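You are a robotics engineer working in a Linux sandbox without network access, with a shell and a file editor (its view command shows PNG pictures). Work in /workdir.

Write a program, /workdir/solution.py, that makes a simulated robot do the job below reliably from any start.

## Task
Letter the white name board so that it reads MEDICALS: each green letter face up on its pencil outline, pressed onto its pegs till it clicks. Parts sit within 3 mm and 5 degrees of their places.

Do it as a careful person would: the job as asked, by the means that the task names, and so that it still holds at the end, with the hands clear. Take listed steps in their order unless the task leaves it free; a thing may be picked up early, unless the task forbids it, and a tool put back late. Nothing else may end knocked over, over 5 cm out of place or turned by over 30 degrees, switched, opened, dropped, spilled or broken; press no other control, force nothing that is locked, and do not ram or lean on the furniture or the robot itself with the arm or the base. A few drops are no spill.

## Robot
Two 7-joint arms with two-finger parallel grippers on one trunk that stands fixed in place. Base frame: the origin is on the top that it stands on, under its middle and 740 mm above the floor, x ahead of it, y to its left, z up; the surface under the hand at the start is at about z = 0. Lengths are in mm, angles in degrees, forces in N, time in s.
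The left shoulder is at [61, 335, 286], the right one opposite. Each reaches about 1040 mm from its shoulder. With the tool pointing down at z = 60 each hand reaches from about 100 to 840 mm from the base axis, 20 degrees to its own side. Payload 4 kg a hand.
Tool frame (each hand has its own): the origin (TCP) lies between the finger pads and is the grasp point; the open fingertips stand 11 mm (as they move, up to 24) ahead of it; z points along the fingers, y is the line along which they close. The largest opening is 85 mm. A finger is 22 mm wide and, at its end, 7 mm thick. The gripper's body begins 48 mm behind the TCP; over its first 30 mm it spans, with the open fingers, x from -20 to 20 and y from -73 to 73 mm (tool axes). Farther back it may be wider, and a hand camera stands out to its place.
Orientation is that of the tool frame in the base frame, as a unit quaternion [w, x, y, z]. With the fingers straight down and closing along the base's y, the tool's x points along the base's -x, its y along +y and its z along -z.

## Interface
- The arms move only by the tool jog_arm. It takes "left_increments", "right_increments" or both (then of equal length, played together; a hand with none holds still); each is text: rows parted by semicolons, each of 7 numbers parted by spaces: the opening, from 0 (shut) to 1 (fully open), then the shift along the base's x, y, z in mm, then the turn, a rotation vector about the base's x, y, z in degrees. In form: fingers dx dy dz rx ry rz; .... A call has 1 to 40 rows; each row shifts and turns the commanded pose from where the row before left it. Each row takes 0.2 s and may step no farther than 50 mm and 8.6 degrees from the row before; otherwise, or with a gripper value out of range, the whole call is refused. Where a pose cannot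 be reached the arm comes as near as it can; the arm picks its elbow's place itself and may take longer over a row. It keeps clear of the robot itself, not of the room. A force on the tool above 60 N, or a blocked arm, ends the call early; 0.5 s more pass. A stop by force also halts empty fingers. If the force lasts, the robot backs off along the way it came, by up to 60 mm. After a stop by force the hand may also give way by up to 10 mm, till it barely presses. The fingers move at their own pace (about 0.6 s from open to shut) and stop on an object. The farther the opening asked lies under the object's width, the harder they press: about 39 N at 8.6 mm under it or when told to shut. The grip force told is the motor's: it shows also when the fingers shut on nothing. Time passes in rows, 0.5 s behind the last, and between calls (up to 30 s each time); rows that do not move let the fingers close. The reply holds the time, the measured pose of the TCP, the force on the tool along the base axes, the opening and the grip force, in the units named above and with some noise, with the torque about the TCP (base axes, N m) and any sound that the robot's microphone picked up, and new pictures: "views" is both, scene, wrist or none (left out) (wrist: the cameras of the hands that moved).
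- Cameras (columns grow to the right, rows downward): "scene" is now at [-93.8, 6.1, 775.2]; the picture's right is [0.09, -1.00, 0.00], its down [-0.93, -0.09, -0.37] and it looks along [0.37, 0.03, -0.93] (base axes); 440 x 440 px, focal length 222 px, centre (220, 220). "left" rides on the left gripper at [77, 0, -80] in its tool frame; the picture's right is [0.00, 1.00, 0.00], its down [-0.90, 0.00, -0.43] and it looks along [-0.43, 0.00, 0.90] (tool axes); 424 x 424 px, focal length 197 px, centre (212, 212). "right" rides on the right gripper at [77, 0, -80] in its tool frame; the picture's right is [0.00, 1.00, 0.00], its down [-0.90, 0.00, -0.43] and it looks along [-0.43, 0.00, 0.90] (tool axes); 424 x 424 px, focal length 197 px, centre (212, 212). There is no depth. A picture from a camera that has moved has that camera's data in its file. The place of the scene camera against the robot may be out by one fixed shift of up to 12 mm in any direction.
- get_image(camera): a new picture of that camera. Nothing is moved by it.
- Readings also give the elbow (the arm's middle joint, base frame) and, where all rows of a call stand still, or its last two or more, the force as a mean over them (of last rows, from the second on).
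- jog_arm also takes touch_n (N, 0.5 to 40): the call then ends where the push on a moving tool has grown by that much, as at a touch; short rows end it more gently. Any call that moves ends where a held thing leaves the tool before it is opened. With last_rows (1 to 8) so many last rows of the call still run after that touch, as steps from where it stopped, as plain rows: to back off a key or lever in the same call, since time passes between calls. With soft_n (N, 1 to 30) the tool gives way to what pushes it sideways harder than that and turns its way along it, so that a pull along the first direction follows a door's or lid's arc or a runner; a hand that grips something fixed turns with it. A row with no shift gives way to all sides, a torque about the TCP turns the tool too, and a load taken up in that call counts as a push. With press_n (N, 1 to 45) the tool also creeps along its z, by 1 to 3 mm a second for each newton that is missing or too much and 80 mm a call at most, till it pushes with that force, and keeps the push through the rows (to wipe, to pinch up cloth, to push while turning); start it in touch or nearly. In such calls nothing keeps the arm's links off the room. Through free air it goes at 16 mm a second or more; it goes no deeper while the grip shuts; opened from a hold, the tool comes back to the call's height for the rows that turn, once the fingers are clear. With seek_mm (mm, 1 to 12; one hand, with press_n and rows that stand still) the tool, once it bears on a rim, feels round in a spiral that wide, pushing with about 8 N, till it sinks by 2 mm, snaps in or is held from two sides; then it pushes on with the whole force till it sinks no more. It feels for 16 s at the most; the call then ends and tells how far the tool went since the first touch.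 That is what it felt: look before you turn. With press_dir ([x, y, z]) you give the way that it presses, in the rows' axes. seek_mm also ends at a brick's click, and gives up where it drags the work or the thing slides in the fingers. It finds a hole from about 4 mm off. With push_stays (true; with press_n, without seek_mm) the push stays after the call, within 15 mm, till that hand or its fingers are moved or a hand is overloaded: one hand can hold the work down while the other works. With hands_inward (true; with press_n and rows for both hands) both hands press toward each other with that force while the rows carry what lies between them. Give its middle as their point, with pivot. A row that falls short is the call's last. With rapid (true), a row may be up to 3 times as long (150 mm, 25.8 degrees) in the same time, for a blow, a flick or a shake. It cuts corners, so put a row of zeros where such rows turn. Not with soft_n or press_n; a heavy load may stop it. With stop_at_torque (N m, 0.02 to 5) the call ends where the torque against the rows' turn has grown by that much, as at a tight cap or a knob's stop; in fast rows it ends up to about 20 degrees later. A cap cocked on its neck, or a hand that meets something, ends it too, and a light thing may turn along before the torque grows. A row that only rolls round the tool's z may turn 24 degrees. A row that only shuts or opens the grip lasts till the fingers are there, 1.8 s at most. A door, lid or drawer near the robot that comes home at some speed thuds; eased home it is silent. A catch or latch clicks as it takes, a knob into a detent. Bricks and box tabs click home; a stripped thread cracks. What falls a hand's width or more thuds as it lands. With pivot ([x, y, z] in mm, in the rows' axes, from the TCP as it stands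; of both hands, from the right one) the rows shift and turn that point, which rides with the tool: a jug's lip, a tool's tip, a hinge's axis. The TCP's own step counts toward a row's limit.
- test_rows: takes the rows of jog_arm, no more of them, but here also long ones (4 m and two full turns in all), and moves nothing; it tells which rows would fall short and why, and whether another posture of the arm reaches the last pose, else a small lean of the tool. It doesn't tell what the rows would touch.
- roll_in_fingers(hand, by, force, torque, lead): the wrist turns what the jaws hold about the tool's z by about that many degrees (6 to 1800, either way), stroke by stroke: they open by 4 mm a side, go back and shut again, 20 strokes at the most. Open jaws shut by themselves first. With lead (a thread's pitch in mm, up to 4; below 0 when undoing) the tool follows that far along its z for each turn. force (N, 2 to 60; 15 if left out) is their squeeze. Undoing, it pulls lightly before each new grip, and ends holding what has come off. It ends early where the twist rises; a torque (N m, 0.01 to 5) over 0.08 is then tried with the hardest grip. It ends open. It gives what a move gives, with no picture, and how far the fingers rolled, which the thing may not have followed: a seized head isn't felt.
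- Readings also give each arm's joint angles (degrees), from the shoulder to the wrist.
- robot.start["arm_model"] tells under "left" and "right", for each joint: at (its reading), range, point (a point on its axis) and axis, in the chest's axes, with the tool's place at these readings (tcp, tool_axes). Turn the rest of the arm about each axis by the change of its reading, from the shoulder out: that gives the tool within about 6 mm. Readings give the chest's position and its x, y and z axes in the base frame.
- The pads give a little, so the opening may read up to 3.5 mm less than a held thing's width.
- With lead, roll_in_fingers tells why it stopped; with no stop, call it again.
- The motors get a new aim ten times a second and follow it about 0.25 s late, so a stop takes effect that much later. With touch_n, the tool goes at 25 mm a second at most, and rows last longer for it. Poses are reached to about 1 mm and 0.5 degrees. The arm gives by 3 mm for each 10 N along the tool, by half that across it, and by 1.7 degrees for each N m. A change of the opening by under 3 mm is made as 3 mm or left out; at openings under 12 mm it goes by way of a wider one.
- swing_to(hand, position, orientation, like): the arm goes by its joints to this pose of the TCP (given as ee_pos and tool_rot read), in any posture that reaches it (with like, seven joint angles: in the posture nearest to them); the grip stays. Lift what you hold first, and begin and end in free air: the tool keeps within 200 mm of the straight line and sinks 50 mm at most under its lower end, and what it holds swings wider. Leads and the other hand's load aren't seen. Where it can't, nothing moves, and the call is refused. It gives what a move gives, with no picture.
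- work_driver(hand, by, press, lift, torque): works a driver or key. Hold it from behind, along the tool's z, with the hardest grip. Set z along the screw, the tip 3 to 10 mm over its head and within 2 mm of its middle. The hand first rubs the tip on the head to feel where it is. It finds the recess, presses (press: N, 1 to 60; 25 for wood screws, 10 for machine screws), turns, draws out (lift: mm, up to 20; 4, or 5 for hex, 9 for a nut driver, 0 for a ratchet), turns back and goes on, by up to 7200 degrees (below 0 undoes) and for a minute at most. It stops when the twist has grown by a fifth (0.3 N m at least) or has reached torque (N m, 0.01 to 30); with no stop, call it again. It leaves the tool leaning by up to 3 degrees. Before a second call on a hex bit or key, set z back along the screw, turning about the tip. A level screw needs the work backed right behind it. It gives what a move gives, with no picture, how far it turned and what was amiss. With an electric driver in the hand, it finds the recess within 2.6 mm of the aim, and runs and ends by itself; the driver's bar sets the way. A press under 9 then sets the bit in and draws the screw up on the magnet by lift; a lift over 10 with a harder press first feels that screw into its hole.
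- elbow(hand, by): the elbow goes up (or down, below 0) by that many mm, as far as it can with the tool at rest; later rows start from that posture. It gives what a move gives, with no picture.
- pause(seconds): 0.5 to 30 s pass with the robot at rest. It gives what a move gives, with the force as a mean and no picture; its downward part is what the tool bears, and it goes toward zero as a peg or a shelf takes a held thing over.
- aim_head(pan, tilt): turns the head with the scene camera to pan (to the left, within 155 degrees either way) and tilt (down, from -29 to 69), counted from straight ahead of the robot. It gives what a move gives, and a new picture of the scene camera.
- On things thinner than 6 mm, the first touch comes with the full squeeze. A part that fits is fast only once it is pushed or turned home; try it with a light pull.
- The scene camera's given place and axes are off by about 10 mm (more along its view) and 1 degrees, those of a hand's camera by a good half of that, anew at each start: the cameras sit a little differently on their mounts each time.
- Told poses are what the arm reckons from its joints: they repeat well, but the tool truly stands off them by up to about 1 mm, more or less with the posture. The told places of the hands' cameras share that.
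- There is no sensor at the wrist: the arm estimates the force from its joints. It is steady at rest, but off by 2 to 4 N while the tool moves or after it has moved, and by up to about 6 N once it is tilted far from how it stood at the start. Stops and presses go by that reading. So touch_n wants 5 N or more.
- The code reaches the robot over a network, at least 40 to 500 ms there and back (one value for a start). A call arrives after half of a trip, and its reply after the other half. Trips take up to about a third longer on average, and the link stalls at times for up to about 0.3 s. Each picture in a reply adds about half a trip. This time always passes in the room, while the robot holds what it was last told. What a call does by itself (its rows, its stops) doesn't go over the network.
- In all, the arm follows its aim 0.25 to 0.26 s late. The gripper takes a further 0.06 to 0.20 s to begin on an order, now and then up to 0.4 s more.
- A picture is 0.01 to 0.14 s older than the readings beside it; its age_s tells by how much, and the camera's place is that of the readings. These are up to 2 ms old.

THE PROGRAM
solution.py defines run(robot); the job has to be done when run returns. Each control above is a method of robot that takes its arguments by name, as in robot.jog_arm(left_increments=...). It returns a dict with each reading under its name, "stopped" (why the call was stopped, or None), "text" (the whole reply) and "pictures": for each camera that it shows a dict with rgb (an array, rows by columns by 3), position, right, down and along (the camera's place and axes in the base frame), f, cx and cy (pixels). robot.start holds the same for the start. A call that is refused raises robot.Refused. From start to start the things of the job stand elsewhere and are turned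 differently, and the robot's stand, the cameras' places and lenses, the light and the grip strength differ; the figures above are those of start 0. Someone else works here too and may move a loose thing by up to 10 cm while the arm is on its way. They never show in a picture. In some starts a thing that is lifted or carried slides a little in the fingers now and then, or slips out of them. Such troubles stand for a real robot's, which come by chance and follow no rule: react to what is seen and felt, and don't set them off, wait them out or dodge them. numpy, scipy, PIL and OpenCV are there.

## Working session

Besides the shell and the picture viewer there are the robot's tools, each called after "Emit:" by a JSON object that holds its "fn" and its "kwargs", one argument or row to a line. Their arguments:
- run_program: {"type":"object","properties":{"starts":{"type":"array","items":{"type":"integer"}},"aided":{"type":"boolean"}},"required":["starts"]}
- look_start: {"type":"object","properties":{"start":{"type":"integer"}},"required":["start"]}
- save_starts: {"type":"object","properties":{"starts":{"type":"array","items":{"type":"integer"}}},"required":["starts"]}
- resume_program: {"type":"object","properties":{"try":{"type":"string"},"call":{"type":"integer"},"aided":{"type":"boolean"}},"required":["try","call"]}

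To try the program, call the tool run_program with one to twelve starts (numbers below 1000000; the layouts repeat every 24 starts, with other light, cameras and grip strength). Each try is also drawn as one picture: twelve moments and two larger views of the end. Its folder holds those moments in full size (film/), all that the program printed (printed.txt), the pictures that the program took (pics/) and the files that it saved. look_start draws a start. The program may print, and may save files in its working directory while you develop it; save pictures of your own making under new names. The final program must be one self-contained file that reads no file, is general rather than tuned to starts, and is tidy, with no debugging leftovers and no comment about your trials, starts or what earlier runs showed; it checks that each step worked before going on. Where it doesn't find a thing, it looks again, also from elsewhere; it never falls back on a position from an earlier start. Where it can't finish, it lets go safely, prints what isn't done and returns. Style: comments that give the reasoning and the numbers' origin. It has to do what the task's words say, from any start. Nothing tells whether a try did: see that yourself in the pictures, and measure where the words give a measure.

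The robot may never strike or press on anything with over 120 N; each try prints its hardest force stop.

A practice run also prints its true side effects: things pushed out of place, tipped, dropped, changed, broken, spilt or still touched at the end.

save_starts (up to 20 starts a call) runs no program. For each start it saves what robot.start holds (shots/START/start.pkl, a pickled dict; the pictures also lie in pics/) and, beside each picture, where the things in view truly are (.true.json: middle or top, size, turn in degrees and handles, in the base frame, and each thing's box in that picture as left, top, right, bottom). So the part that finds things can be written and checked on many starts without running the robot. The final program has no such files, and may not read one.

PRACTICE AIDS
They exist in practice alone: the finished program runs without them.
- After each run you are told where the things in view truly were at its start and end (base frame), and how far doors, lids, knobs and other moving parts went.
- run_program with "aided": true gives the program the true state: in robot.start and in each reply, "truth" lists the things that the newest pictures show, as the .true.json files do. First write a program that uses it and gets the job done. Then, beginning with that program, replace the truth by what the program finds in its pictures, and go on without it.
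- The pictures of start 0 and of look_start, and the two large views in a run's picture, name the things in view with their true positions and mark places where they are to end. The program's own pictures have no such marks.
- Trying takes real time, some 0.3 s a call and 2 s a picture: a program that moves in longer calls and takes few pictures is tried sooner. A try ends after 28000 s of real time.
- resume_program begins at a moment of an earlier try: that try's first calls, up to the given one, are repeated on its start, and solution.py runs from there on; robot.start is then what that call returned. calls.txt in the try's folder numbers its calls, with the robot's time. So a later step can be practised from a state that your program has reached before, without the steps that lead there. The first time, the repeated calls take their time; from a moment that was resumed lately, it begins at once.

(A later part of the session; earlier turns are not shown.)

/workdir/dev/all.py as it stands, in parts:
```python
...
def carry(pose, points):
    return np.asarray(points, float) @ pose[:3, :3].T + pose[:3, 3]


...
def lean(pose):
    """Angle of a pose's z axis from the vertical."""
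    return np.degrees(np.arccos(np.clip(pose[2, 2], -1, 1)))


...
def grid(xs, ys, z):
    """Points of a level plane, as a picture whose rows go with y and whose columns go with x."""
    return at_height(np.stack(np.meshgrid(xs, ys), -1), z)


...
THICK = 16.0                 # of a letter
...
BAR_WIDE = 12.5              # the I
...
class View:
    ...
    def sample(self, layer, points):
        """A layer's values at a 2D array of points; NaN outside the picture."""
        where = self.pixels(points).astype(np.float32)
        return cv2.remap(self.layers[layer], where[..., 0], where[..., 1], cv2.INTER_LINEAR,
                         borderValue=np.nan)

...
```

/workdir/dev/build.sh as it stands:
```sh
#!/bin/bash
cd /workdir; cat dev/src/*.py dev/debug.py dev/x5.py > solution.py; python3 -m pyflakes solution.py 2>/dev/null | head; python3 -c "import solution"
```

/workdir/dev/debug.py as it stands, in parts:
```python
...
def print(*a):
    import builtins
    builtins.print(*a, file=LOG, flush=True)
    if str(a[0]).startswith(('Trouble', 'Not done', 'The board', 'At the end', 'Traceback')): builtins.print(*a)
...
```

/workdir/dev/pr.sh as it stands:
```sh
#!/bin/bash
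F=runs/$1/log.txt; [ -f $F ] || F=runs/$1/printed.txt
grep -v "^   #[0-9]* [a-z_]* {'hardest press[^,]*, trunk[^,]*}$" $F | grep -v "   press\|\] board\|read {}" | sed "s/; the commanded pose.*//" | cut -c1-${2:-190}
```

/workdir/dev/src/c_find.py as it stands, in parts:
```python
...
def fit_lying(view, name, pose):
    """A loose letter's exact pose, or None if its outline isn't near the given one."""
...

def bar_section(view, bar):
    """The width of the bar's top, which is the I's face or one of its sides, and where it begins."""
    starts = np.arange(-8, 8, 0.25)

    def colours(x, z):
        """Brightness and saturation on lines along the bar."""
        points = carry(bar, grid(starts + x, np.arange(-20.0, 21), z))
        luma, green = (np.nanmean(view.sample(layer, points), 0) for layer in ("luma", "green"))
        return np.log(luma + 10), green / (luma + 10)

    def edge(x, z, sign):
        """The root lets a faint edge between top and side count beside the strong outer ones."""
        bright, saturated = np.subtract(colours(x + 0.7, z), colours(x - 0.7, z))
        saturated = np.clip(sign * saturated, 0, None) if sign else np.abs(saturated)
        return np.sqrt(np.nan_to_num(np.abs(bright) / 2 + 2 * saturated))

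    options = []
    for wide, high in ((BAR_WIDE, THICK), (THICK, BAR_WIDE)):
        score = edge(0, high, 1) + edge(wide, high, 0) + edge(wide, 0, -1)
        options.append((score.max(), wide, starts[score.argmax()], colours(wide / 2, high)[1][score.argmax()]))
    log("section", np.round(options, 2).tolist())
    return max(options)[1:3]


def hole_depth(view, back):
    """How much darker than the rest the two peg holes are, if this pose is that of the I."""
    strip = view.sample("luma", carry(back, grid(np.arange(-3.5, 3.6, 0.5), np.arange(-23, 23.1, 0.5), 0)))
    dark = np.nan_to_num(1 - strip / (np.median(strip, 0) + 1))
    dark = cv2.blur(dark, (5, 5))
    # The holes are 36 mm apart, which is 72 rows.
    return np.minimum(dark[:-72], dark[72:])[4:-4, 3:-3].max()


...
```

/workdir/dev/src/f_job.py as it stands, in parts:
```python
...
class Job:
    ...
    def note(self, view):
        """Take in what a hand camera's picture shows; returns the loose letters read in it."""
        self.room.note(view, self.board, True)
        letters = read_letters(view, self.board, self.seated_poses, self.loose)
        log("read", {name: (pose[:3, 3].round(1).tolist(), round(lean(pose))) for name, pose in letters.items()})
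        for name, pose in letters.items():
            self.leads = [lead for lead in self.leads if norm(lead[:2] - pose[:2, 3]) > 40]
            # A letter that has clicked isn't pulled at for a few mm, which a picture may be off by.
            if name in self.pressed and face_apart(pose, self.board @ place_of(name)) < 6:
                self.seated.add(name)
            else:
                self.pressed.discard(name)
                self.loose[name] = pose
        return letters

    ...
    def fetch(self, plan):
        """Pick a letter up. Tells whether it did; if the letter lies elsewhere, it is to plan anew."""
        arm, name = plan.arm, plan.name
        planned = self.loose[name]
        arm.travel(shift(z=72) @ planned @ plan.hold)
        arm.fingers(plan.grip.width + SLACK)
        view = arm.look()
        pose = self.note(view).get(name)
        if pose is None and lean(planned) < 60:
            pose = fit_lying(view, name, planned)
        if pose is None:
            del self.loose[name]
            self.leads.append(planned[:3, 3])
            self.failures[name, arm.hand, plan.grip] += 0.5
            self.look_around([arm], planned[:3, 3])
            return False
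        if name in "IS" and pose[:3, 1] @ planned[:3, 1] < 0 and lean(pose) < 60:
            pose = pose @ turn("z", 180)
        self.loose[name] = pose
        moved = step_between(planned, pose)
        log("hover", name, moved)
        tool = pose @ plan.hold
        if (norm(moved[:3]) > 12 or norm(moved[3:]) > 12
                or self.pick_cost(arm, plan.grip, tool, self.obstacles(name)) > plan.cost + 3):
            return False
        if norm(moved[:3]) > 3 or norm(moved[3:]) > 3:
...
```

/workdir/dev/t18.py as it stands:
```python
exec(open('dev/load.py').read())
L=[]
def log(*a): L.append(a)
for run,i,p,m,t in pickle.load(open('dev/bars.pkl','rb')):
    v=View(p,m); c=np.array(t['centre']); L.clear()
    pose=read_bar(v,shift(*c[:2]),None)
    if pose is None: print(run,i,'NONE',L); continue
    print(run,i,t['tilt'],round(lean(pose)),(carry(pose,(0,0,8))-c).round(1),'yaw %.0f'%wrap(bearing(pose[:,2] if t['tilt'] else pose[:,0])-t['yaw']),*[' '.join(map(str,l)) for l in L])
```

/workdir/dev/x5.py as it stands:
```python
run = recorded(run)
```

```bash
cd /workdir; python3 - <<'EOF'
p='dev/src/c_find.py'; s=open(p).read()
s=s.replace('"""The root lets a faint edge','"""The logarithm lets a faint edge')
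s=s.replace("return np.sqrt(np.nan_to_num(np.abs(bright) / 2 + 2 * saturated))","return np.log(np.nan_to_num(np.abs(bright) / 2 + 2 * saturated) + 0.05)")
s=s.replace('''options.append((score.max(), wide, starts[score.argmax()], colours(wide / 2, high)[1][score.argmax()]))''','''options.append((score.max(), wide, starts[score.argmax()]))
        if DBG: print(np.exp([edge(0, high, 1), edge(wide, high, 0), edge(wide, 0, -1)])[:, ::2].round(2))''')
s=s.replace("max(options)[1:3]","max(options)[1:]")
open(p,'w').write(s)
EOF
sed -i 's/^for run,i,p,m,t in pickle.load(open(.dev\/bars.pkl.,.rb.)):/&\n    DBG=not t["tilt"]/' dev/t18.py; python3 dev/t18.py | cut -c1-220
```

```text
007_start0 5 90 90 [ 0.2  2.4 -0.7] yaw 0 section [[-4.51, 12.5, 3.0], [-2.99, 16.0, -1.0]] side holes 0.03 0.29 324
007_start0 14 90 90 [-1.6 -0.4 -0.7] yaw 0 section [[-4.44, 12.5, 2.0], [-1.9, 16.0, -1.0]] side holes 0.87 0.58 208
007_start0 122 90 90 [ 0.4  0.7 -0.7] yaw 1 section [[-3.54, 12.5, 2.0], [-1.23, 16.0, -1.75]] side holes 0.03 0.8 171
008_start0 5 90 90 [ 0.5  0.3 -0.7] yaw 0 section [[-4.5, 12.5, 3.0], [-3.06, 16.0, -1.0]] side holes 0.05 0.29 325
008_start0 12 90 90 [-0.3 -1.9 -0.7] yaw -1 section [[-5.11, 12.5, 3.0], [-3.87, 16.0, -0.25]] side holes -0.02 0.1 366
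008_start11 19 90 90 [ 0.6 -1.6 -0.7] yaw -1 section [[-4.42, 12.5, 3.5], [-2.22, 16.0, -0.5]] side holes -0.01 0.19 250
008_start11 86 90 90 [ 0.5  1.1 -0.7] yaw 179 section [[-4.08, 12.5, 4.0], [-2.23, 16.0, 0.25]] side holes -0.06 -0.0 149
008_start11 89 90 90 [ 1.5  1.2 -0.7] yaw 0 section [[-4.33, 12.5, 4.25], [-2.6, 16.0, -0.5]] side holes -0.0 0.04 139
008_start11 92 90 90 [ 1.4  0.3 -0.7] yaw 1 section [[-4.03, 12.5, 3.75], [-1.64, 16.0, -0.75]] side holes -0.01 0.43 155
009_start0 5 90 90 [ 0.2  2.7 -0.7] yaw 1 section [[-4.46, 12.5, 3.25], [-2.94, 16.0, -0.75]] side holes 0.06 0.29 324
009_start0 14 90 90 [-1.4 -0.7 -0.7] yaw 0 section [[-4.38, 12.5, 2.0], [-1.92, 16.0, -1.25]] side holes 0.85 0.58 208
009_start0 117 90 90 [-0.9 -2.  -0.7] yaw 1 section [[-3.71, 12.5, 2.25], [-1.36, 16.0, -1.5]] side holes -0.0 0.8 171
010_start0 5 90 90 [ 0.6  1.4 -0.7] yaw 1 section [[-4.43, 12.5, 3.0], [-2.97, 16.0, -0.75]] side holes 0.01 0.29 325
010_start0 14 90 90 [-0.9 -0.6 -0.7] yaw 0 section [[-4.43, 12.5, 2.0], [-1.93, 16.0, -1.0]] side holes 0.87 0.58 209
010_start0 82 90 90 [ 0.9  0.9 -0.7] yaw 1 section [[-3.38, 12.5, 2.0], [-1.34, 16.0, -1.75]] side holes 0.01 0.79 171
[[0.06 0.06 0.06 0.07 0.07 0.07 0.06 0.06 0.06 0.06 0.05 0.06 0.07 0.12 0.2  0.29 0.41 0.49 0.48 0.42 0.32 0.24 0.17 0.11 0.06 0.05 0.05 0.06 0.06 0.06 0.05 0.05]
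 [0.07 0.07 0.07 0.07 0.07 0.06 0.06 0.06 0.06 0.05 0.05 0.05 0.06 0.07 0.08 0.12 0.16 0.19 0.23 0.49 0.79 0.74 0.51 0.52 0.47 0.32 0.17 0.16 0.19 0.4  0.59 0.56]
 [0.07 0.09 0.13 0.16 0.18 0.22 0.34 0.49 0.55 0.44 0.5  0.46 0.4  0.25 0.15 0.15 0.17 0.35 0.53 0.56 0.42 0.24 0.11 0.08 0.07 0.07 0.07 0.07 0.07 0.08 0.08 0.08]]
[[0.07 0.07 0.07 0.06 0.06 0.06 0.05 0.06 0.07 0.09 0.15 0.23 0.34 0.44 0.49 0.45 0.37 0.29 0.21 0.15 0.09 0.05 0.05 0.05 0.06 0.06 0.06 0.05 0.05 0.05 0.05 0.05]
 [0.05 0.05 0.06 0.06 0.08 0.11 0.16 0.18 0.22 0.42 0.74 0.79 0.47 0.52 0.47 0.37 0.21 0.15 0.16 0.31 0.52 0.6  0.46 0.26 0.12 0.08 0.07 0.07 0.07 0.08 0.08 0.08]
 [0.49 0.55 0.44 0.5  0.46 0.4  0.25 0.15 0.15 0.17 0.35 0.53 0.56 0.42 0.24 0.11 0.08 0.07 0.07 0.07 0.07 0.07 0.08 0.08 0.08 0.08 0.08 0.08 0.07 0.06 0.06 0.06]]
010_start0 97 0 0 [0.  0.4 0. ] yaw -179 section [[-2.09, 12.5, 1.75], [-2.27, 16.0, -1.75]] top holes 0.01
011_start25 13 90 90 [ 1.8  1.6 -0.7] yaw -180 section [[-4.35, 12.5, 3.5], [-2.18, 16.0, 0.0]] side holes 0.02 -0.03 264
011_start25 42 90 90 [-0.2 -0.3 -0.7] yaw -0 section [[-3.38, 12.5, 2.25], [-1.67, 16.0, -1.25]] side holes 0.5 0.81 166
011_start25 52 90 90 [ 0.4 -2.4 -0.7] yaw -0 section [[-4.8, 12.5, 0.5], [-2.62, 16.0, -2.25]] side holes 0.11 0.83 170
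011_start32 58 90 90 [ 1.2 -1.1 -0.7] yaw 1 section [[-5.06, 12.5, 3.0], [-3.99, 16.0, -0.75]] side holes 0.07 0.17 268
011_start32 61 90 90 [ 1.2 -1.1 -0.7] yaw 0 section [[-3.46, 12.5, 2.25], [-1.16, 16.0, -1.5]] side holes 0.04 0.87 180
011_start32 76 90 90 [-0.3 -1.3 -0.7] yaw 179 section [[-4.42, 12.5, 2.0], [-2.45, 16.0, -0.75]] side holes 0.28 0.39 264
011_start32 147 90 90 [-0.5  1.3 -0.7] yaw 180 section [[-2.86, 12.5, 2.0], [-0.46, 16.0, -1.75]] side holes -0.01 0.87 180
011_start32 151 90 90 [-0.3 -1.3 -0.7] yaw 179 section [[-3.48, 12.5, 2.25], [-1.11, 16.0, -1.75]] side holes 0.86 0.86 179
011_start33 92 90 90 [ 2.   1.2 -0.7] yaw 0 section [[-4.86, 12.5, 1.5], [-1.39, 16.0, -0.75]] side holes 0.5 0.39 189
011_start33 115 90 90 [ 0.5 -0.5 -0.7] yaw 0 section [[-3.94, 12.5, 2.0], [-1.27, 16.0, -1.5]] side holes 0.1 0.89 172
011_start33 119 90 90 [ 2.  -0.2 -0.7] yaw 0 section [[-3.19, 12.5, 3.25], [-0.87, 16.0, -0.5]] side holes 0.9 0.88 173
```

```bash
cd /workdir; python3 - <<'EOF'
p='dev/src/c_find.py'; s=open(p).read()
i=s.index("def bar_section("); j=s.index("def hole_depth(")
s=s[:i]+'''def bar_section(view, bar):
    """The width of the bar's top, which is the I's face or one of its sides, and where it begins."""
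    starts = np.arange(-8, 8, 0.25)

    def step(layer, x, z):
        before, after = (view.sample(layer, carry(bar, grid(starts + x + side, np.arange(-20, 21), z)))
                         for side in (-0.7, 0.7))
        return np.nan_to_num(after - before).mean(0)

    def edge(x, z, greener):
        """The logarithm lets a faint edge between top and side count beside the strong outer ones."""
        green = step("green", x, z)
        green = np.clip(greener * green, 0, None) if greener else np.abs(green)
        return np.log(np.abs(step("luma", x, z)) + 2 * green + 3)

    options = []
    for wide, high in ((BAR_WIDE, THICK), (THICK, BAR_WIDE)):
        score = edge(0, high, 1) + edge(wide, high, 0) + edge(wide, 0, -1)
        options.append((score.max(), wide, starts[score.argmax()]))
    log("section", round(options[0][0] - options[1][0], 2))
    return max(options)[1:]


'''+s[j:]
open(p,'w').write(s)
EOF
python3 dev/t18.py | cut -c1-220
```

```text
007_start0 5 90 90 [ 0.2  2.4 -0.7] yaw 0 section -1.62 side holes 0.03 0.29 324
007_start0 14 90 90 [-1.6 -0.4 -0.7] yaw 0 section -3.18 side holes 0.87 0.58 208
007_start0 122 90 90 [ 0.4  0.7 -0.7] yaw 1 section -1.95 side holes 0.03 0.8 171
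008_start0 5 90 90 [ 0.5  0.3 -0.7] yaw 0 section -1.51 side holes 0.05 0.29 325
008_start0 12 90 90 [-0.1 -2.  -0.7] yaw -1 section -1.36 side holes -0.01 0.1 366
008_start11 19 90 90 [ 0.6 -1.6 -0.7] yaw -1 section -2.45 side holes -0.01 0.19 250
008_start11 86 90 90 [ 0.5  1.1 -0.7] yaw 179 section -2.14 side holes -0.06 -0.0 149
008_start11 89 90 90 [ 0.5  1.3 -0.7] yaw 0 section -1.93 side holes 0.01 0.03 138
008_start11 92 90 90 [ 1.4  0.3 -0.7] yaw 1 section -2.39 side holes -0.01 0.43 155
009_start0 5 90 90 [ 0.2  2.7 -0.7] yaw 1 section -1.55 side holes 0.06 0.29 324
009_start0 14 90 90 [-1.4 -0.7 -0.7] yaw 0 section -3.21 side holes 0.85 0.58 208
009_start0 117 90 90 [-0.6 -2.  -0.7] yaw 1 section -1.93 side holes -0.0 0.8 171
010_start0 5 90 90 [ 0.6  1.4 -0.7] yaw 1 section -1.49 side holes 0.01 0.29 325
010_start0 14 90 90 [-0.9 -0.6 -0.7] yaw 0 section -3.18 side holes 0.87 0.58 209
010_start0 82 90 90 [ 1.2  0.8 -0.7] yaw 1 section -1.68 side holes 0.01 0.79 171
010_start0 97 0 0 [0.  0.4 0. ] yaw -179 section 1.09 top holes 0.0
011_start25 13 90 90 [ 1.8  1.6 -0.7] yaw -180 section -2.71 side holes 0.02 -0.03 264
011_start25 42 90 90 [ 0.1 -0.4 -0.7] yaw -0 section -1.43 side holes 0.51 0.82 166
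011_start25 52 90 90 [ 0.4 -2.4 -0.7] yaw -0 section -2.24 side holes 0.11 0.83 170
011_start32 58 90 90 [ 1.2 -1.1 -0.7] yaw 1 section -1.12 side holes 0.07 0.17 268
011_start32 61 90 90 [ 1.2 -1.1 -0.7] yaw 0 section -1.92 side holes 0.04 0.87 180
011_start32 76 90 90 [-0.3 -1.3 -0.7] yaw 179 section -2.05 side holes 0.28 0.39 264
011_start32 147 90 90 [-0.3  1.4 -0.7] yaw 180 section -1.97 side holes -0.01 0.87 180
011_start32 151 90 90 [-0.3 -1.3 -0.7] yaw 179 section -2.5 side holes 0.86 0.86 179
011_start33 92 90 90 [ 2.   1.2 -0.7] yaw 0 section -3.96 side holes 0.5 0.39 189
011_start33 115 90 90 [ 0.5 -0.5 -0.7] yaw 0 section -2.08 side holes 0.1 0.89 172
011_start33 119 90 90 [ 2.  -0.2 -0.7] yaw 0 section -1.85 side holes 0.9 0.88 173
```

```bash
cd /workdir; dev/pr.sh 011_start32 | sed -n 70,90p; echo; dev/pr.sh 011_start33 | sed -n 1,110p
```

```text
[130 t277] hand E 0.91 0.96 0.62 [-0.09 -0.62 -0.56  0.13 -0.48 -0.25]
[130 t277] miss E [ -0.15   0.52 -43.32  -0.34   0.41   0.11]
[132 t280] hand E 0.87 0.98 0.93 [0.14 0.31 0.41 0.   0.43 0.1 ]
[132 t280] miss E [-0.51  0.48 -0.48  0.1  -0.41  0.02]
[134 t285] touch E [-0.09 -0.48  0.78  0.13 -0.   -0.02] 4.4
   #140 jog_arm {'heard': 'snap'}
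[144 t299] lies E 1.0 [-0.32 -0.2  -0.06 -0.   -0.02 -0.26]
[144 t299] PLAN I left 1.22 Grip(x=0, y=0, heading=0, width=54, pressing=inf) False tilt 60
[147 t306] read {'I': ([572.0, 240.9, 6.5], 90)}
[147 t306] hover I [ -18.18   -2.09    0.      0.      0.   -179.64]
[147 t306] PLAN I left 0.01 Grip(x=0, y=0, heading=0, width=54, pressing=inf) False tilt 60
[147 t306] via left 0.5 0.06 0.3 [ 0. -6.  0.  0.  0.  6.  0.]
[151 t315] read {'I': ([590.9, 243.0, 6.5], 90)}
[151 t315] hover I [ 18.93   2.12   0.    -0.    -0.   179.31]
[151 t315] PLAN I left 1.22 Grip(x=0, y=0, heading=0, width=54, pressing=inf) False tilt 60
[151 t315] via left 0.46 0.06 0.3 [ 0. -6.  0.  0.  0.  6.  0.]
[155 t323] read {'I': ([572.2, 241.1, 6.5], 90)}
[155 t323] hover I [ -18.73   -1.89    0.      0.      0.   -179.73]
[155 t323] PLAN I left 0.02 Grip(x=0, y=0, heading=0, width=54, pressing=inf) False tilt 60
[155 t323] via left 0.48 0.06 0.3 [ 0. -6.  0.  0.  0.  6.  0.]
[159 t332] read {'I': ([590.5, 243.0, 6.5], 90)}

[5 t17] leads [[259.0, -619.0], [430.0, -239.0], [671.0, -194.0], [452.0, -73.0], [515.0, 46.0], [389.0, 74.0], [543.0, 146.0], [418.0, 188.0], [404.0, 290.0], [476.0, 405.0]]
[7 t22] BOARD [-5.14 -8.65  4.4  -0.48  0.1   1.31]
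[9 t27] BOARD [ 2.86  0.73  5.   -0.33 -0.3  -0.03]
[11 t34] BOARD [-3.99  1.87  4.56  0.03  0.39  0.01]
[11 t34] calibrated right [ 1.24 -1.59  3.03  0.46 -0.18  0.37] [201.11   3.43  18.     0.     0.   -77.13] 0.23868536980320407
[11 t34] read {'A': ([443.7, -77.8, 0.0], 0), 'D': ([372.1, 65.0, 0.0], 0)}
[13 t40] read {'C': ([418.6, -237.6, 0.0], 0), 'A': ([444.2, -76.8, 0.0], 0)}
[13 t40] PLAN C right 0.0 Grip(x=2.5, y=0, heading=180, width=54, pressing=0) True tilt 0
[16 t44] read {'C': ([418.3, -238.0, 0.0], 0)}
[16 t44] hover C [-0.31 -0.43  0.    0.    0.    0.3 ]
[18 t50] grip C 53.8 54
[21 t55] hand C 0.91 0.92 1.00 [-0.39  0.12  0.15 -0.1   0.07  0.02]
[21 t55] miss C [  0.42   0.36 -43.56   0.14   0.08   0.21]
[23 t58] hand C 0.96 0.94 1.00 [-0.19 -0.11 -0.06 -0.1  -0.08  0.04]
[23 t58] miss C [0.19 0.62 0.   0.02 0.25 0.19]
[25 t63] touch C [-0.19 -0.22  1.4   0.04  0.   -0.19] 1.3
   #29 jog_arm {'heard': 'snap'}
[33 t73] lies C 0.98 [-0.03  0.12  0.21 -0.01 -0.   -0.24]
[33 t73] PLAN A right 0.21 Grip(x=-9, y=0, heading=180, width=54, pressing=0) True tilt 0
[36 t78] read {'A': ([444.0, -77.2, 0.0], 0)}
[36 t78] hover A [-0.18 -0.38  0.    0.    0.   -0.01]
[38 t84] grip A 54.1 54
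[41 t88] hand A 0.96 0.97 1.00 [ 0.96 -0.2   0.92 -0.47 -0.78 -3.42]
[41 t88] miss A [  0.5   -0.87 -44.38  -0.84   0.17   3.5 ]
[43 t91] hand A 0.96 0.97 1.00 [ 0.04 -0.01 -0.34 -0.05  0.15 -0.2 ]
[43 t91] miss A [0.3  0.03 0.75 0.04 0.11 0.27]
[45 t95] touch A [-0.2   0.77  2.25 -0.04 -0.11 -0.27] 1.3
   #50 jog_arm {'heard': 'snap'}
[54 t107] lies A 0.99 [ 0.15 -0.04  0.03 -0.02 -0.01 -0.65]
[54 t107] PLAN D right 0.22 Grip(x=-7, y=0, heading=180, width=54, pressing=0) True tilt 0
[57 t113] read {'E': ([500.0, 41.3, 0.0], 0), 'D': ([371.8, 65.3, 0.0], 0), 'S': ([400.3, 177.8, 0.0], 0)}
[57 t113] hover D [-0.28  0.36  0.    0.    0.    0.44]
[59 t119] grip D 53.8 54
[62 t124] hand D 0.93 0.97 0.85 [-0.1  -0.   -0.35 -0.4   0.22 -0.1 ]
[62 t124] miss D [ -0.4   -0.06 -43.5   -0.07   0.35   0.34]
[64 t127] hand D 0.96 0.99 1.00 [ 0.08 -0.05  0.46  0.05 -0.12 -0.11]
[64 t127] miss D [-0.69  0.14 -0.56  0.06 -0.19 -0.1 ]
[66 t131] touch D [ 0.29  0.26  1.56 -0.06  0.19  0.1 ] 1.9
   #71 jog_arm {'heard': 'snap'}
[75 t143] lies D 1.0 [-0.01  0.19  0.52 -0.07 -0.01 -0.06]
[75 t143] PLAN E right 1.16 Grip(x=-2, y=0, heading=180, width=54, pressing=0) True tilt 0
[78 t151] read {'E': ([500.3, 42.0, 0.0], 0)}
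[78 t151] hover E [0.28 0.7  0.   0.   0.   0.03]
[80 t158] grip E 0.0 54
Trouble: the fingers didn't close on the E
[85 t174] BOARD [ 2.95  2.07  3.63 -0.14 -0.08  0.28]
[89 t185] BOARD [ 1.72 -4.79  3.48 -0.09 -0.    0.03]
[89 t185] calibrated left [ 2.96 -1.9   3.11 -0.07 -0.02  0.15] [201.73   4.42  18.     0.     0.   -77.02] 0.3607870950039297
[89 t185] read {'E': ([430.0, 83.9, 0.0], 0)}
[89 t185] PLAN S left 0.73 Grip(x=0, y=0, heading=0, width=54, pressing=0) True tilt 0
[92 t193] read {'I': ([521.1, 145.6, 6.5], 90), 'S': ([401.0, 178.8, 0.0], 0)}
[92 t193] hover S [ 0.69  1.03  0.    0.    0.   -0.02]
[94 t199] grip S 53.8 54
[97 t204] hand S 0.85 0.92 0.94 [-1.23  0.45 -1.32 -0.06  1.97  0.19]
[97 t204] miss S [ -0.21  -0.61 -42.49  -1.72  -0.43  -0.26]
[99 t207] hand S 0.87 0.91 1.00 [-0.29 -0.12 -0.03 -0.03 -0.01 -0.2 ]
[99 t207] miss S [-0.38 -0.24  0.01  0.2  -0.3   0.4 ]
[101 t212] touch S [ 0.18  0.44  0.89 -0.    0.01  0.09] 1.8
   #108 jog_arm {'heard': 'snap'}
[112 t227] lies S 0.98 [-0.07 -0.05  0.05  0.    0.    0.11]
[112 t227] PLAN I left 0.1 Grip(x=0, y=0, heading=0, width=54, pressing=inf) False tilt 60
[115 t232] read {'I': ([536.4, 137.3, 6.5], 90)}
[115 t232] hover I [ 15.33  -8.26   0.    -0.     0.   179.35]
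[115 t232] PLAN I right 1.17 Grip(x=0, y=0, heading=0, width=54, pressing=inf) False tilt 60
[119 t242] read {'I': ([521.2, 143.7, 6.5], 90)}
[119 t242] hover I [ -15.26    6.42    0.      0.     -0.   -179.35]
[119 t242] PLAN I left 0.7 Grip(x=0, y=0, heading=0, width=54, pressing=inf) False tilt 60
[123 t252] read {'I': ([536.2, 137.1, 6.5], 90)}
[123 t252] hover I [ 15.01  -6.65   0.     0.     0.   180.  ]
[123 t252] PLAN I right 1.17 Grip(x=0, y=0, heading=0, width=54, pressing=inf) False tilt 60
[127 t262] read {'I': ([521.2, 144.8, 6.5], 90)}
[127 t262] hover I [-14.98   7.69   0.     0.    -0.   179.09]
[127 t262] PLAN I left 0.7 Grip(x=0, y=0, heading=0, width=54, pressing=inf) False tilt 60
[131 t272] read {'I': ([535.6, 136.8, 6.5], 90)}
[131 t272] hover I [  14.42   -7.96    0.     -0.      0.   -179.09]
[131 t272] PLAN I right 1.17 Grip(x=0, y=0, heading=0, width=54, pressing=inf) False tilt 60
[135 t282] read {'I': ([521.0, 144.6, 6.5], 90)}
[135 t282] hover I [-14.62   7.82   0.    -0.     0.   178.81]
[135 t282] PLAN I left 0.7 Grip(x=0, y=0, heading=0, width=54, pressing=inf) False tilt 60
[139 t292] read {'I': ([536.3, 136.7, 6.5], 90)}
[139 t292] hover I [  15.3    -7.96    0.      0.      0.   -179.36]
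[139 t292] PLAN I right 1.17 Grip(x=0, y=0, heading=0, width=54, pressing=inf) False tilt 60
[143 t301] read {'I': ([521.3, 144.4, 6.5], 90)}
[143 t301] hover I [-15.01   7.7    0.     0.     0.   179.05]
[143 t301] PLAN I left 0.7 Grip(x=0, y=0, heading=0, width=54, pressing=inf) False tilt 60
[147 t311] read {'I': ([536.1, 137.0, 6.5], 90)}
[147 t311] hover I [  14.76   -7.4     0.     -0.     -0.   -178.49]
[147 t311] PLAN I right 1.17 Grip(x=0, y=0, heading=0, width=54, pressing=inf) False tilt 60
[151 t321] read {'I': ([520.9, 143.9, 6.5], 90)}
[151 t321] hover I [ -15.12    6.96    0.     -0.     -0.   -180.  ]
[151 t321] PLAN I left 0.7 Grip(x=0, y=0, heading=0, width=54, pressing=inf) False tilt 60
[155 t331] read {'I': ([536.2, 137.1, 6.5], 90)}
[155 t331] hover I [ 15.28  -6.83   0.     0.     0.   180.  ]
[155 t331] PLAN I right 1.17 Grip(x=0, y=0, heading=0, width=54, pressing=inf) False tilt 60
[159 t341] read {'I': ([521.4, 144.4, 6.5], 90)}
[159 t341] hover I [-14.81   7.28   0.     0.    -0.   179.09]
[159 t341] PLAN I left 0.7 Grip(x=0, y=0, heading=0, width=54, pressing=inf) False tilt 60
[163 t351] read {'I': ([536.3, 136.6, 6.5], 90)}
[163 t351] hover I [  14.91   -7.75    0.     -0.      0.   -179.09]
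[163 t351] PLAN I right 1.17 Grip(x=0, y=0, heading=0, width=54, pressing=inf) False tilt 60
[167 t361] read {'I': ([521.1, 144.2, 6.5], 90)}
[167 t361] hover I [-15.22   7.56   0.    -0.     0.   178.81]
[167 t361] PLAN I left 0.7 Grip(x=0, y=0, heading=0, width=54, pressing=inf) False tilt 60
[171 t371] read {'I': ([536.0, 136.9, 6.5], 90)}
[171 t371] hover I [  14.92   -7.3     0.      0.     -0.   -178.81]
[171 t371] PLAN I right 1.17 Grip(x=0, y=0, heading=0, width=54, pressing=inf) False tilt 60
[175 t380] read {'I': ([521.0, 144.1, 6.5], 90)}
[175 t380] hover I [ -15.05    7.19    0.     -0.     -0.   -180.  ]
[175 t380] PLAN I left 0.7 Grip(x=0, y=0, heading=0, width=54, pressing=inf) False tilt 60
[179 t390] read {'I': ([536.2, 136.9, 6.5], 90)}
```

```bash
cd /workdir; python3 - <<'EOF'
p='dev/src/f_job.py'; s=open(p).read()
a='''        pose = self.note(view).get(name)
        if pose is None and lean(planned) < 60:
            pose = fit_lying(view, name, planned)
        if pose is None:
            del self.loose[name]
            self.leads.append(planned[:3, 3])
            self.failures[name, arm.hand, plan.grip] += 0.5
'''
b='''        pose = self.note(view).get(name)
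        if pose is None and lean(planned) < 60:
            pose = fit_lying(view, name, planned)
        # Every attempt makes this grip dearer, so that a second one is apt to go another way.
        self.failures[name, arm.hand, plan.grip] += 0.4
        if name in self.seated:
            return False
        if pose is None:
            del self.loose[name]
            self.leads.append(planned[:3, 3])
'''
assert a in s; s=s.replace(a,b)
a='''                self.seated.add(name)
            else:
                self.pressed.discard(name)'''
b='''                self.seated.add(name)
                self.loose.pop(name, None)
            else:
                self.pressed.discard(name)'''
assert a in s; s=s.replace(a,b)
open(p,'w').write(s)
EOF
dev/build.sh
```

```text
(no output)
```

Emit:
{"fn": "run_program", "kwargs": {
  "starts": [25,26,27,28,32,33],
  "aided": true
}}

```text
start 25: the program ran to its end; ended at 593 s after 262 calls; force stops 0; side effects: none; picture: runs/012_start25/film.png
truly, at the start (base frame, mm): name board middle [269.0, 60.0, 13.0], turned 83.0 degrees; letter m middle [503.0, 210.0, 8.0], turned 151.0 degrees; letter e middle [421.0, 13.0, 8.0], turned -88.0 degrees; letter d middle [552.0, 322.0, 8.0], turned -45.0 degrees; letter i middle [449.0, -178.0, 7.0], turned -23.0 degrees; letter c middle [519.0, -190.0, 8.0], turned 8.0 degrees; letter a middle [499.0, 104.0, 8.0], turned 130.0 degrees; letter l middle [335.0, 377.0, 8.0], turned 116.0 degrees; letter s middle [442.0, 385.0, 8.0], turned -108.0 degrees; spring clamp middle [670.0, 281.0, 12.0], turned -110.0 degrees; duct tape middle [640.0, 480.0, 24.0], turned 90.0 degrees; cross screwdriver middle [348.0, -305.0, 15.0], turned -180.0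 degrees; insulating tape middle [660.0, -90.0, 10.0], turned 90.0 degrees; steel parts dish middle [640.0, 80.0, 21.0], turned 90.0 degrees; name slat middle [468.0, -440.0, 6.0], turned -90.0 degrees; hours slat middle [406.0, -450.0, 6.0], turned -90.0 degrees
truly, at the end (base frame, mm): name board middle [270.0, 61.0, 13.0], turned 83.0 degrees; letter m middle [268.0, -109.0, 26.0], turned 83.0 degrees; letter e middle [276.0, -52.0, 26.0], turned 83.0 degrees; letter d middle [282.0, 1.0, 26.0], turned 83.0 degrees; letter i middle [288.0, 42.0, 26.0], turned 82.0 degrees; letter c middle [293.0, 82.0, 26.0], turned 83.0 degrees; letter a middle [299.0, 135.0, 26.0], turned 83.0 degrees; letter l middle [306.0, 186.0, 26.0], turned 82.0 degrees; letter s middle [312.0, 232.0, 26.0], turned 83.0 degrees
Trouble: the right arm was stopped on its way
Trouble: the C doesn't come to rest over its pegs
The board reads MEDICALS.

start 26: the program ran to its end; ended at 606 s after 258 calls; force stops 0; side effects: none; picture: runs/012_start26/film.png
truly, at the start (base frame, mm): name board middle [251.0, -33.0, 13.0], turned 85.0 degrees; letter m middle [531.0, -101.0, 8.0], turned -169.0 degrees; letter e middle [400.0, -118.0, 8.0], turned -93.0 degrees; letter d middle [412.0, 359.0, 8.0], turned -6.0 degrees; letter i middle [454.0, -238.0, 7.0], turned 131.0 degrees; letter c middle [442.0, -23.0, 8.0], turned -54.0 degrees; letter a middle [412.0, 77.0, 8.0], turned -148.0 degrees; letter l middle [280.0, 282.0, 8.0], turned -149.0 degrees; letter s middle [487.0, 269.0, 8.0], turned -137.0 degrees; cross screwdriver middle [348.0, -305.0, 15.0], turned -180.0 degrees; name slat middle [468.0, -440.0, 6.0], turned -90.0 degrees; insulating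 tape middle [660.0, -90.0, 10.0], turned 90.0 degrees; hours slat middle [406.0, -450.0, 6.0], turned -90.0 degrees; steel parts dish middle [640.0, 80.0, 21.0], turned 90.0 degrees; leaflet middle [632.0, -530.0, 133.0], turned -90.0 degrees; door sign board middle [293.0, -490.0, 12.0], turned -90.0 degrees
truly, at the end (base frame, mm): name board middle [251.0, -31.0, 13.0], turned 85.0 degrees; letter m middle [256.0, -202.0, 26.0], turned 85.0 degrees; letter e middle [261.0, -144.0, 27.0], turned 85.0 degrees; letter d middle [266.0, -91.0, 26.0], turned 85.0 degrees; letter i middle [269.0, -50.0, 26.0], turned -95.0 degrees; letter c middle [273.0, -10.0, 26.0], turned 85.0 degrees; letter a middle [277.0, 43.0, 26.0], turned 85.0 degrees; letter l middle [282.0, 95.0, 26.0], turned 85.0 degrees; letter s middle [285.0, 141.0, 26.0], turned 85.0 degrees
Trouble: the L can't be made out in the fingers
The board reads MEDICALS.

start 27: the program ran to its end; ended at 349 s after 243 calls; force stops 0; side effects: pressed on wally- with the arm or base; picture: runs/012_start27/film.png
truly, at the start (base frame, mm): name board middle [274.0, -15.0, 13.0], turned -84.0 degrees; letter m middle [415.0, 202.0, 8.0], turned -174.0 degrees; letter e middle [465.0, -206.0, 8.0], turned -166.0 degrees; letter d middle [510.0, -101.0, 8.0], turned 77.0 degrees; letter i middle [574.0, -185.0, 7.0], turned 26.0 degrees; letter c middle [436.0, -327.0, 8.0], turned 115.0 degrees; letter a middle [462.0, 25.0, 8.0], turned -127.0 degrees; letter l middle [261.0, 310.0, 8.0], turned -6.0 degrees; letter s middle [439.0, 281.0, 8.0], turned 22.0 degrees; insulating tape middle [660.0, -190.0, 10.0], turned 90.0 degrees; spring clamp middle [670.0, 181.0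, 12.0], turned -110.0 degrees; cross screwdriver middle [348.0, -405.0, 15.0], turned -180.0 degrees; steel parts dish middle [640.0, -20.0, 21.0], turned 90.0 degrees; duct tape middle [640.0, 380.0, 24.0], turned 90.0 degrees; name slat middle [468.0, -540.0, 6.0], turned -90.0 degrees; hours slat middle [406.0, -550.0, 6.0], turned -90.0 degrees
truly, at the end (base frame, mm): name board middle [275.0, -14.0, 13.0], turned -85.0 degrees; letter m middle [415.0, 202.0, 8.0], turned -174.0 degrees; letter e middle [246.0, 95.0, 26.0], turned -85.0 degrees; letter d middle [250.0, 43.0, 26.0], turned -85.0 degrees; letter i middle [574.0, -185.0, 7.0], turned 26.0 degrees; letter c middle [257.0, -39.0, 26.0], turned -85.0 degrees; letter a middle [261.0, -92.0, 26.0], turned -86.0 degrees; letter l middle [261.0, 310.0, 8.0], turned -6.0 degrees; letter s middle [439.0, 281.0, 8.0], turned 22.0 degrees
ouble: the right arm was stopped on its way
Trouble: the right arm was stopped on its way
Trouble: the right arm was stopped on its way
Trouble: the right arm was stopped on its way
Trouble: the right arm was stopped on its way
Trouble: the right arm was stopped on its way
Trouble: the right arm was stopped on its way
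Trouble: the right arm was stopped on its way
Trouble: the right arm was stopped on its way
Trouble: the right arm was stopped on its way
Trouble: the right arm was stopped on its way
Trouble: the right arm was stopped on its way
Trouble: the right arm was stopped on its way
Trouble: the right arm was stopped on its way
Trouble: the right arm was stopped on its way
Trouble: the right arm was stopped on its way
Trouble: the right arm was stopped on its way
Trouble: the right arm was stopped on its way
Trouble: the right arm was stopped on its way
Trouble: the right arm was stopped on its way
Trouble: the right arm was stopped on its way
Trouble: the right arm was stopped on its way
Trouble: the right arm was stopped on its way
Trouble: the right arm was stopped on its way
Trouble: the right arm was stopped on its way
Trouble: the right arm was stopped on its way
Trouble: the right arm was stopped on its way
Trouble: the right arm was stopped on its way
Trouble: the right arm was stopped on its way
Trouble: the right arm was stopped on its way
Trouble: the right arm was stopped on its way
Trouble: the right arm was stopped on its way
Trouble: the right arm was stopped on its way
Trouble: the right arm was stopped on its way
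Trouble: the right arm was stopped on its way
Trouble: the right arm was stopped on its way
Trouble: the right arm was stopped on its way
Trouble: the right arm was stopped on its way
Trouble: the right arm was stopped on its way
Trouble: the right arm was stopped on its way
Trouble: the right arm was stopped on its way
Trouble: the right arm was stopped on its way
Trouble: the right arm was stopped on its way
Trouble: the right arm was stopped on its way
Trouble: the right arm was stopped on its way
Trouble: the right arm was stopped on its way
Trouble: the right arm was stopped on its way
Trouble: the right arm was stopped on its way
Trouble: the right arm was stopped on its way
Trouble: the right arm was stopped on its way
Trouble: the right arm was stopped on its way
Trouble: the right arm was stopped on its way
Trouble: the right arm was stopped on its way
Trouble: the right arm was stopped on its way
Not done: M I L S

start 28: the program ran to its end; ended at 1644 s after 1287 calls; force stops 0; side effects: none; picture: runs/012_start28/film.png
truly, at the start (base frame, mm): name board middle [223.0, 19.0, 13.0], turned -93.0 degrees; letter m middle [497.0, -152.0, 8.0], turned 3.0 degrees; letter e middle [363.0, -183.0, 8.0], turned 113.0 degrees; letter d middle [429.0, 217.0, 8.0], turned 1.0 degrees; letter i middle [464.0, -245.0, 7.0], turned -103.0 degrees; letter c middle [387.0, -297.0, 8.0], turned 98.0 degrees; letter a middle [400.0, 45.0, 8.0], turned -29.0 degrees; letter l middle [161.0, 347.0, 8.0], turned 12.0 degrees; letter s middle [405.0, 315.0, 8.0], turned -95.0 degrees; spring clamp middle [620.0, 231.0, 12.0], turned -110.0 degrees; steel parts dish middle [590.0, 30.0, 21.0], turned 90.0 degrees; duct tape middle [590.0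, 430.0, 24.0], turned 90.0 degrees; cross screwdriver middle [298.0, -355.0, 15.0], turned -180.0 degrees; insulating tape middle [610.0, -140.0, 10.0], turned 90.0 degrees; name slat middle [418.0, -490.0, 6.0], turned -90.0 degrees; hours slat middle [356.0, -500.0, 6.0], turned -90.0 degrees
truly, at the end (base frame, mm): name board middle [223.0, 16.0, 13.0], turned -93.0 degrees; letter m middle [212.0, 186.0, 26.0], turned -93.0 degrees; letter e middle [209.0, 128.0, 27.0], turned -92.0 degrees; letter d middle [206.0, 75.0, 26.0], turned -93.0 degrees; letter i middle [204.0, 34.0, 26.0], turned -93.0 degrees; letter c middle [202.0, -6.0, 26.0], turned -93.0 degrees; letter a middle [200.0, -60.0, 26.0], turned -93.0 degrees; letter l middle [161.0, 347.0, 8.0], turned 12.0 degrees; letter s middle [195.0, -157.0, 26.0], turned 87.0 degrees
way
Trouble: the right arm found no way
Trouble: the right arm found no way
Trouble: the right arm found no way
Trouble: the right arm found no way
Trouble: the right arm found no way
Trouble: the right arm found no way
Trouble: the right arm found no way
Trouble: the right arm found no way
Trouble: the right arm found no way
Trouble: the right arm found no way
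Trouble: the right arm found no way
Trouble: the right arm found no way
Trouble: the right arm found no way
Trouble: the right arm found no way
Trouble: the right arm found no way
Trouble: the right arm found no way
Trouble: the right arm found no way
Trouble: the right arm found no way
Trouble: the right arm found no way
Trouble: the right arm found no way
Trouble: the right arm found no way
Trouble: the right arm found no way
Trouble: the right arm found no way
Trouble: the right arm found no way
Trouble: the right arm found no way
Trouble: the right arm found no way
Trouble: the right arm found no way
Trouble: the right arm found no way
Trouble: the right arm found no way
Trouble: the right arm found no way
Trouble: the right arm found no way
Trouble: the right arm found no way
Trouble: the right arm found no way
Trouble: the right arm found no way
Trouble: the right arm found no way
Trouble: the right arm found no way
Trouble: the right arm found no way
Trouble: the right arm found no way
Trouble: the right arm found no way
Trouble: the right arm found no way
Trouble: the right arm found no way
Trouble: the right arm found no way
Trouble: the right arm found no way
Trouble: the right arm found no way
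Trouble: the right arm found no way
Trouble: the right arm found no way
Trouble: the right arm found no way
Trouble: the right arm found no way
Trouble: the right arm found no way
Trouble: the right arm found no way
Trouble: the right arm found no way
Trouble: the right arm found no way
Trouble: the right arm found no way
Trouble: the right arm found no way
Trouble: the right arm found no way
Trouble: the right arm found no way
Trouble: the right arm found no way
Trouble: the right arm found no way
Trouble: the right arm found no way
Trouble: the right arm found no way
Trouble: the right arm found no way
Trouble: the right arm found no way
Trouble: the right arm found no way
Trouble: the right arm found no way
Trouble: the right arm found no way
Trouble: the right arm found no way
Trouble: the right arm found no way
Trouble: the right arm found no way
Trouble: the right arm found no way
Not done: L

start 32: the program ran to its end; ended at 592 s after 288 calls; force stops 0; side effects: none; picture: runs/012_start32/film.png
truly, at the start (base frame, mm): name board middle [536.0, 535.0, 13.0], turned -150.0 degrees; letter m middle [930.0, 702.0, 8.0], turned -177.0 degrees; letter e middle [707.0, 165.0, 8.0], turned -64.0 degrees; letter d middle [735.0, 286.0, 8.0], turned -180.0 degrees; letter i middle [597.0, 234.0, 7.0], turned 59.0 degrees; letter c middle [589.0, 126.0, 8.0], turned 57.0 degrees; letter a middle [680.0, 379.0, 8.0], turned -108.0 degrees; letter l middle [808.0, 570.0, 8.0], turned 127.0 degrees; letter s middle [770.0, 443.0, 8.0], turned -171.0 degrees; hours slat middle [322.0, 31.0, 6.0], turned -135.0 degrees; name slat middle [373.0, -6.0, 6.0], turned -135.0 degrees; cross screwdriver middle [384.0, 175.0, 15.0], turned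 135.0 degrees; door sign board middle [214.0, 83.0, 12.0], turned -135.0 degrees; leaflet middle [425.0, -185.0, 133.0], turned -135.0 degrees; shutter middle [202.0, -89.0, 11.0], turned -135.0 degrees; end bar middle [243.0, -137.0, 8.0], turned -45.0 degrees
truly, at the end (base frame, mm): name board middle [536.0, 535.0, 13.0], turned -150.0 degrees; letter m middle [673.0, 636.0, 26.0], turned -150.0 degrees; letter e middle [622.0, 607.0, 26.0], turned -150.0 degrees; letter d middle [577.0, 581.0, 26.0], turned -150.0 degrees; letter i middle [541.0, 560.0, 26.0], turned -150.0 degrees; letter c middle [506.0, 540.0, 26.0], turned -150.0 degrees; letter a middle [460.0, 514.0, 26.0], turned -150.0 degrees; letter l middle [415.0, 488.0, 26.0], turned -150.0 degrees; letter s middle [375.0, 465.0, 26.0], turned -150.0 degrees; leaflet middle [425.0, -185.0, 133.0], turned -135.0 degrees
Trouble: the left arm was stopped on its way
Trouble: the D can't be made out in the fingers
Trouble: the left arm was stopped on its way
Trouble: the M slipped out of the fingers
The board reads MEDICALS.

start 33: the program ran to its end; ended at 512 s after 256 calls; force stops 0; side effects: none; picture: runs/012_start33/film.png
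truly, at the start (base frame, mm): name board middle [201.0, 4.0, 13.0], turned -77.0 degrees; letter m middle [453.0, 391.0, 8.0], turned 153.0 degrees; letter e middle [500.0, 42.0, 8.0], turned 2.0 degrees; letter d middle [372.0, 66.0, 8.0], turned -144.0 degrees; letter i middle [527.0, 141.0, 7.0], turned -27.0 degrees; letter c middle [419.0, -237.0, 8.0], turned 173.0 degrees; letter a middle [444.0, -77.0, 8.0], turned -104.0 degrees; letter l middle [383.0, 285.0, 8.0], turned 59.0 degrees; letter s middle [400.0, 178.0, 8.0], turned 19.0 degrees; steel parts dish middle [640.0, -20.0, 21.0], turned 90.0 degrees; insulating tape middle [660.0, -190.0, 10.0], turned 90.0 degrees; duct tape middle [640.0, 380.0, 24.0], turned 90.0 degrees; cross screwdriver middle [348.0, -405.0, 15.0], turned -180.0 degrees; spring clamp middle [670.0, 181.0, 12.0], turned -110.0 degrees
truly, at the end (base frame, mm): name board middle [202.0, 4.0, 13.0], turned -77.0 degrees; letter m middle [144.0, 164.0, 26.0], turned -77.0 degrees; letter e middle [157.0, 107.0, 26.0], turned -77.0 degrees; letter d middle [169.0, 56.0, 26.0], turned -77.0 degrees; letter i middle [178.0, 15.0, 26.0], turned -76.0 degrees; letter c middle [187.0, -24.0, 26.0], turned -77.0 degrees; letter a middle [199.0, -76.0, 26.0], turned -77.0 degrees; letter l middle [211.0, -126.0, 26.0], turned -77.0 degrees; letter s middle [222.0, -171.0, 26.0], turned -77.0 degrees
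Trouble: the I can't be made out in the fingers
Trouble: the I can't be made out in the fingers
Trouble: the left arm was stopped on its way
The board reads MEDICALS.
```

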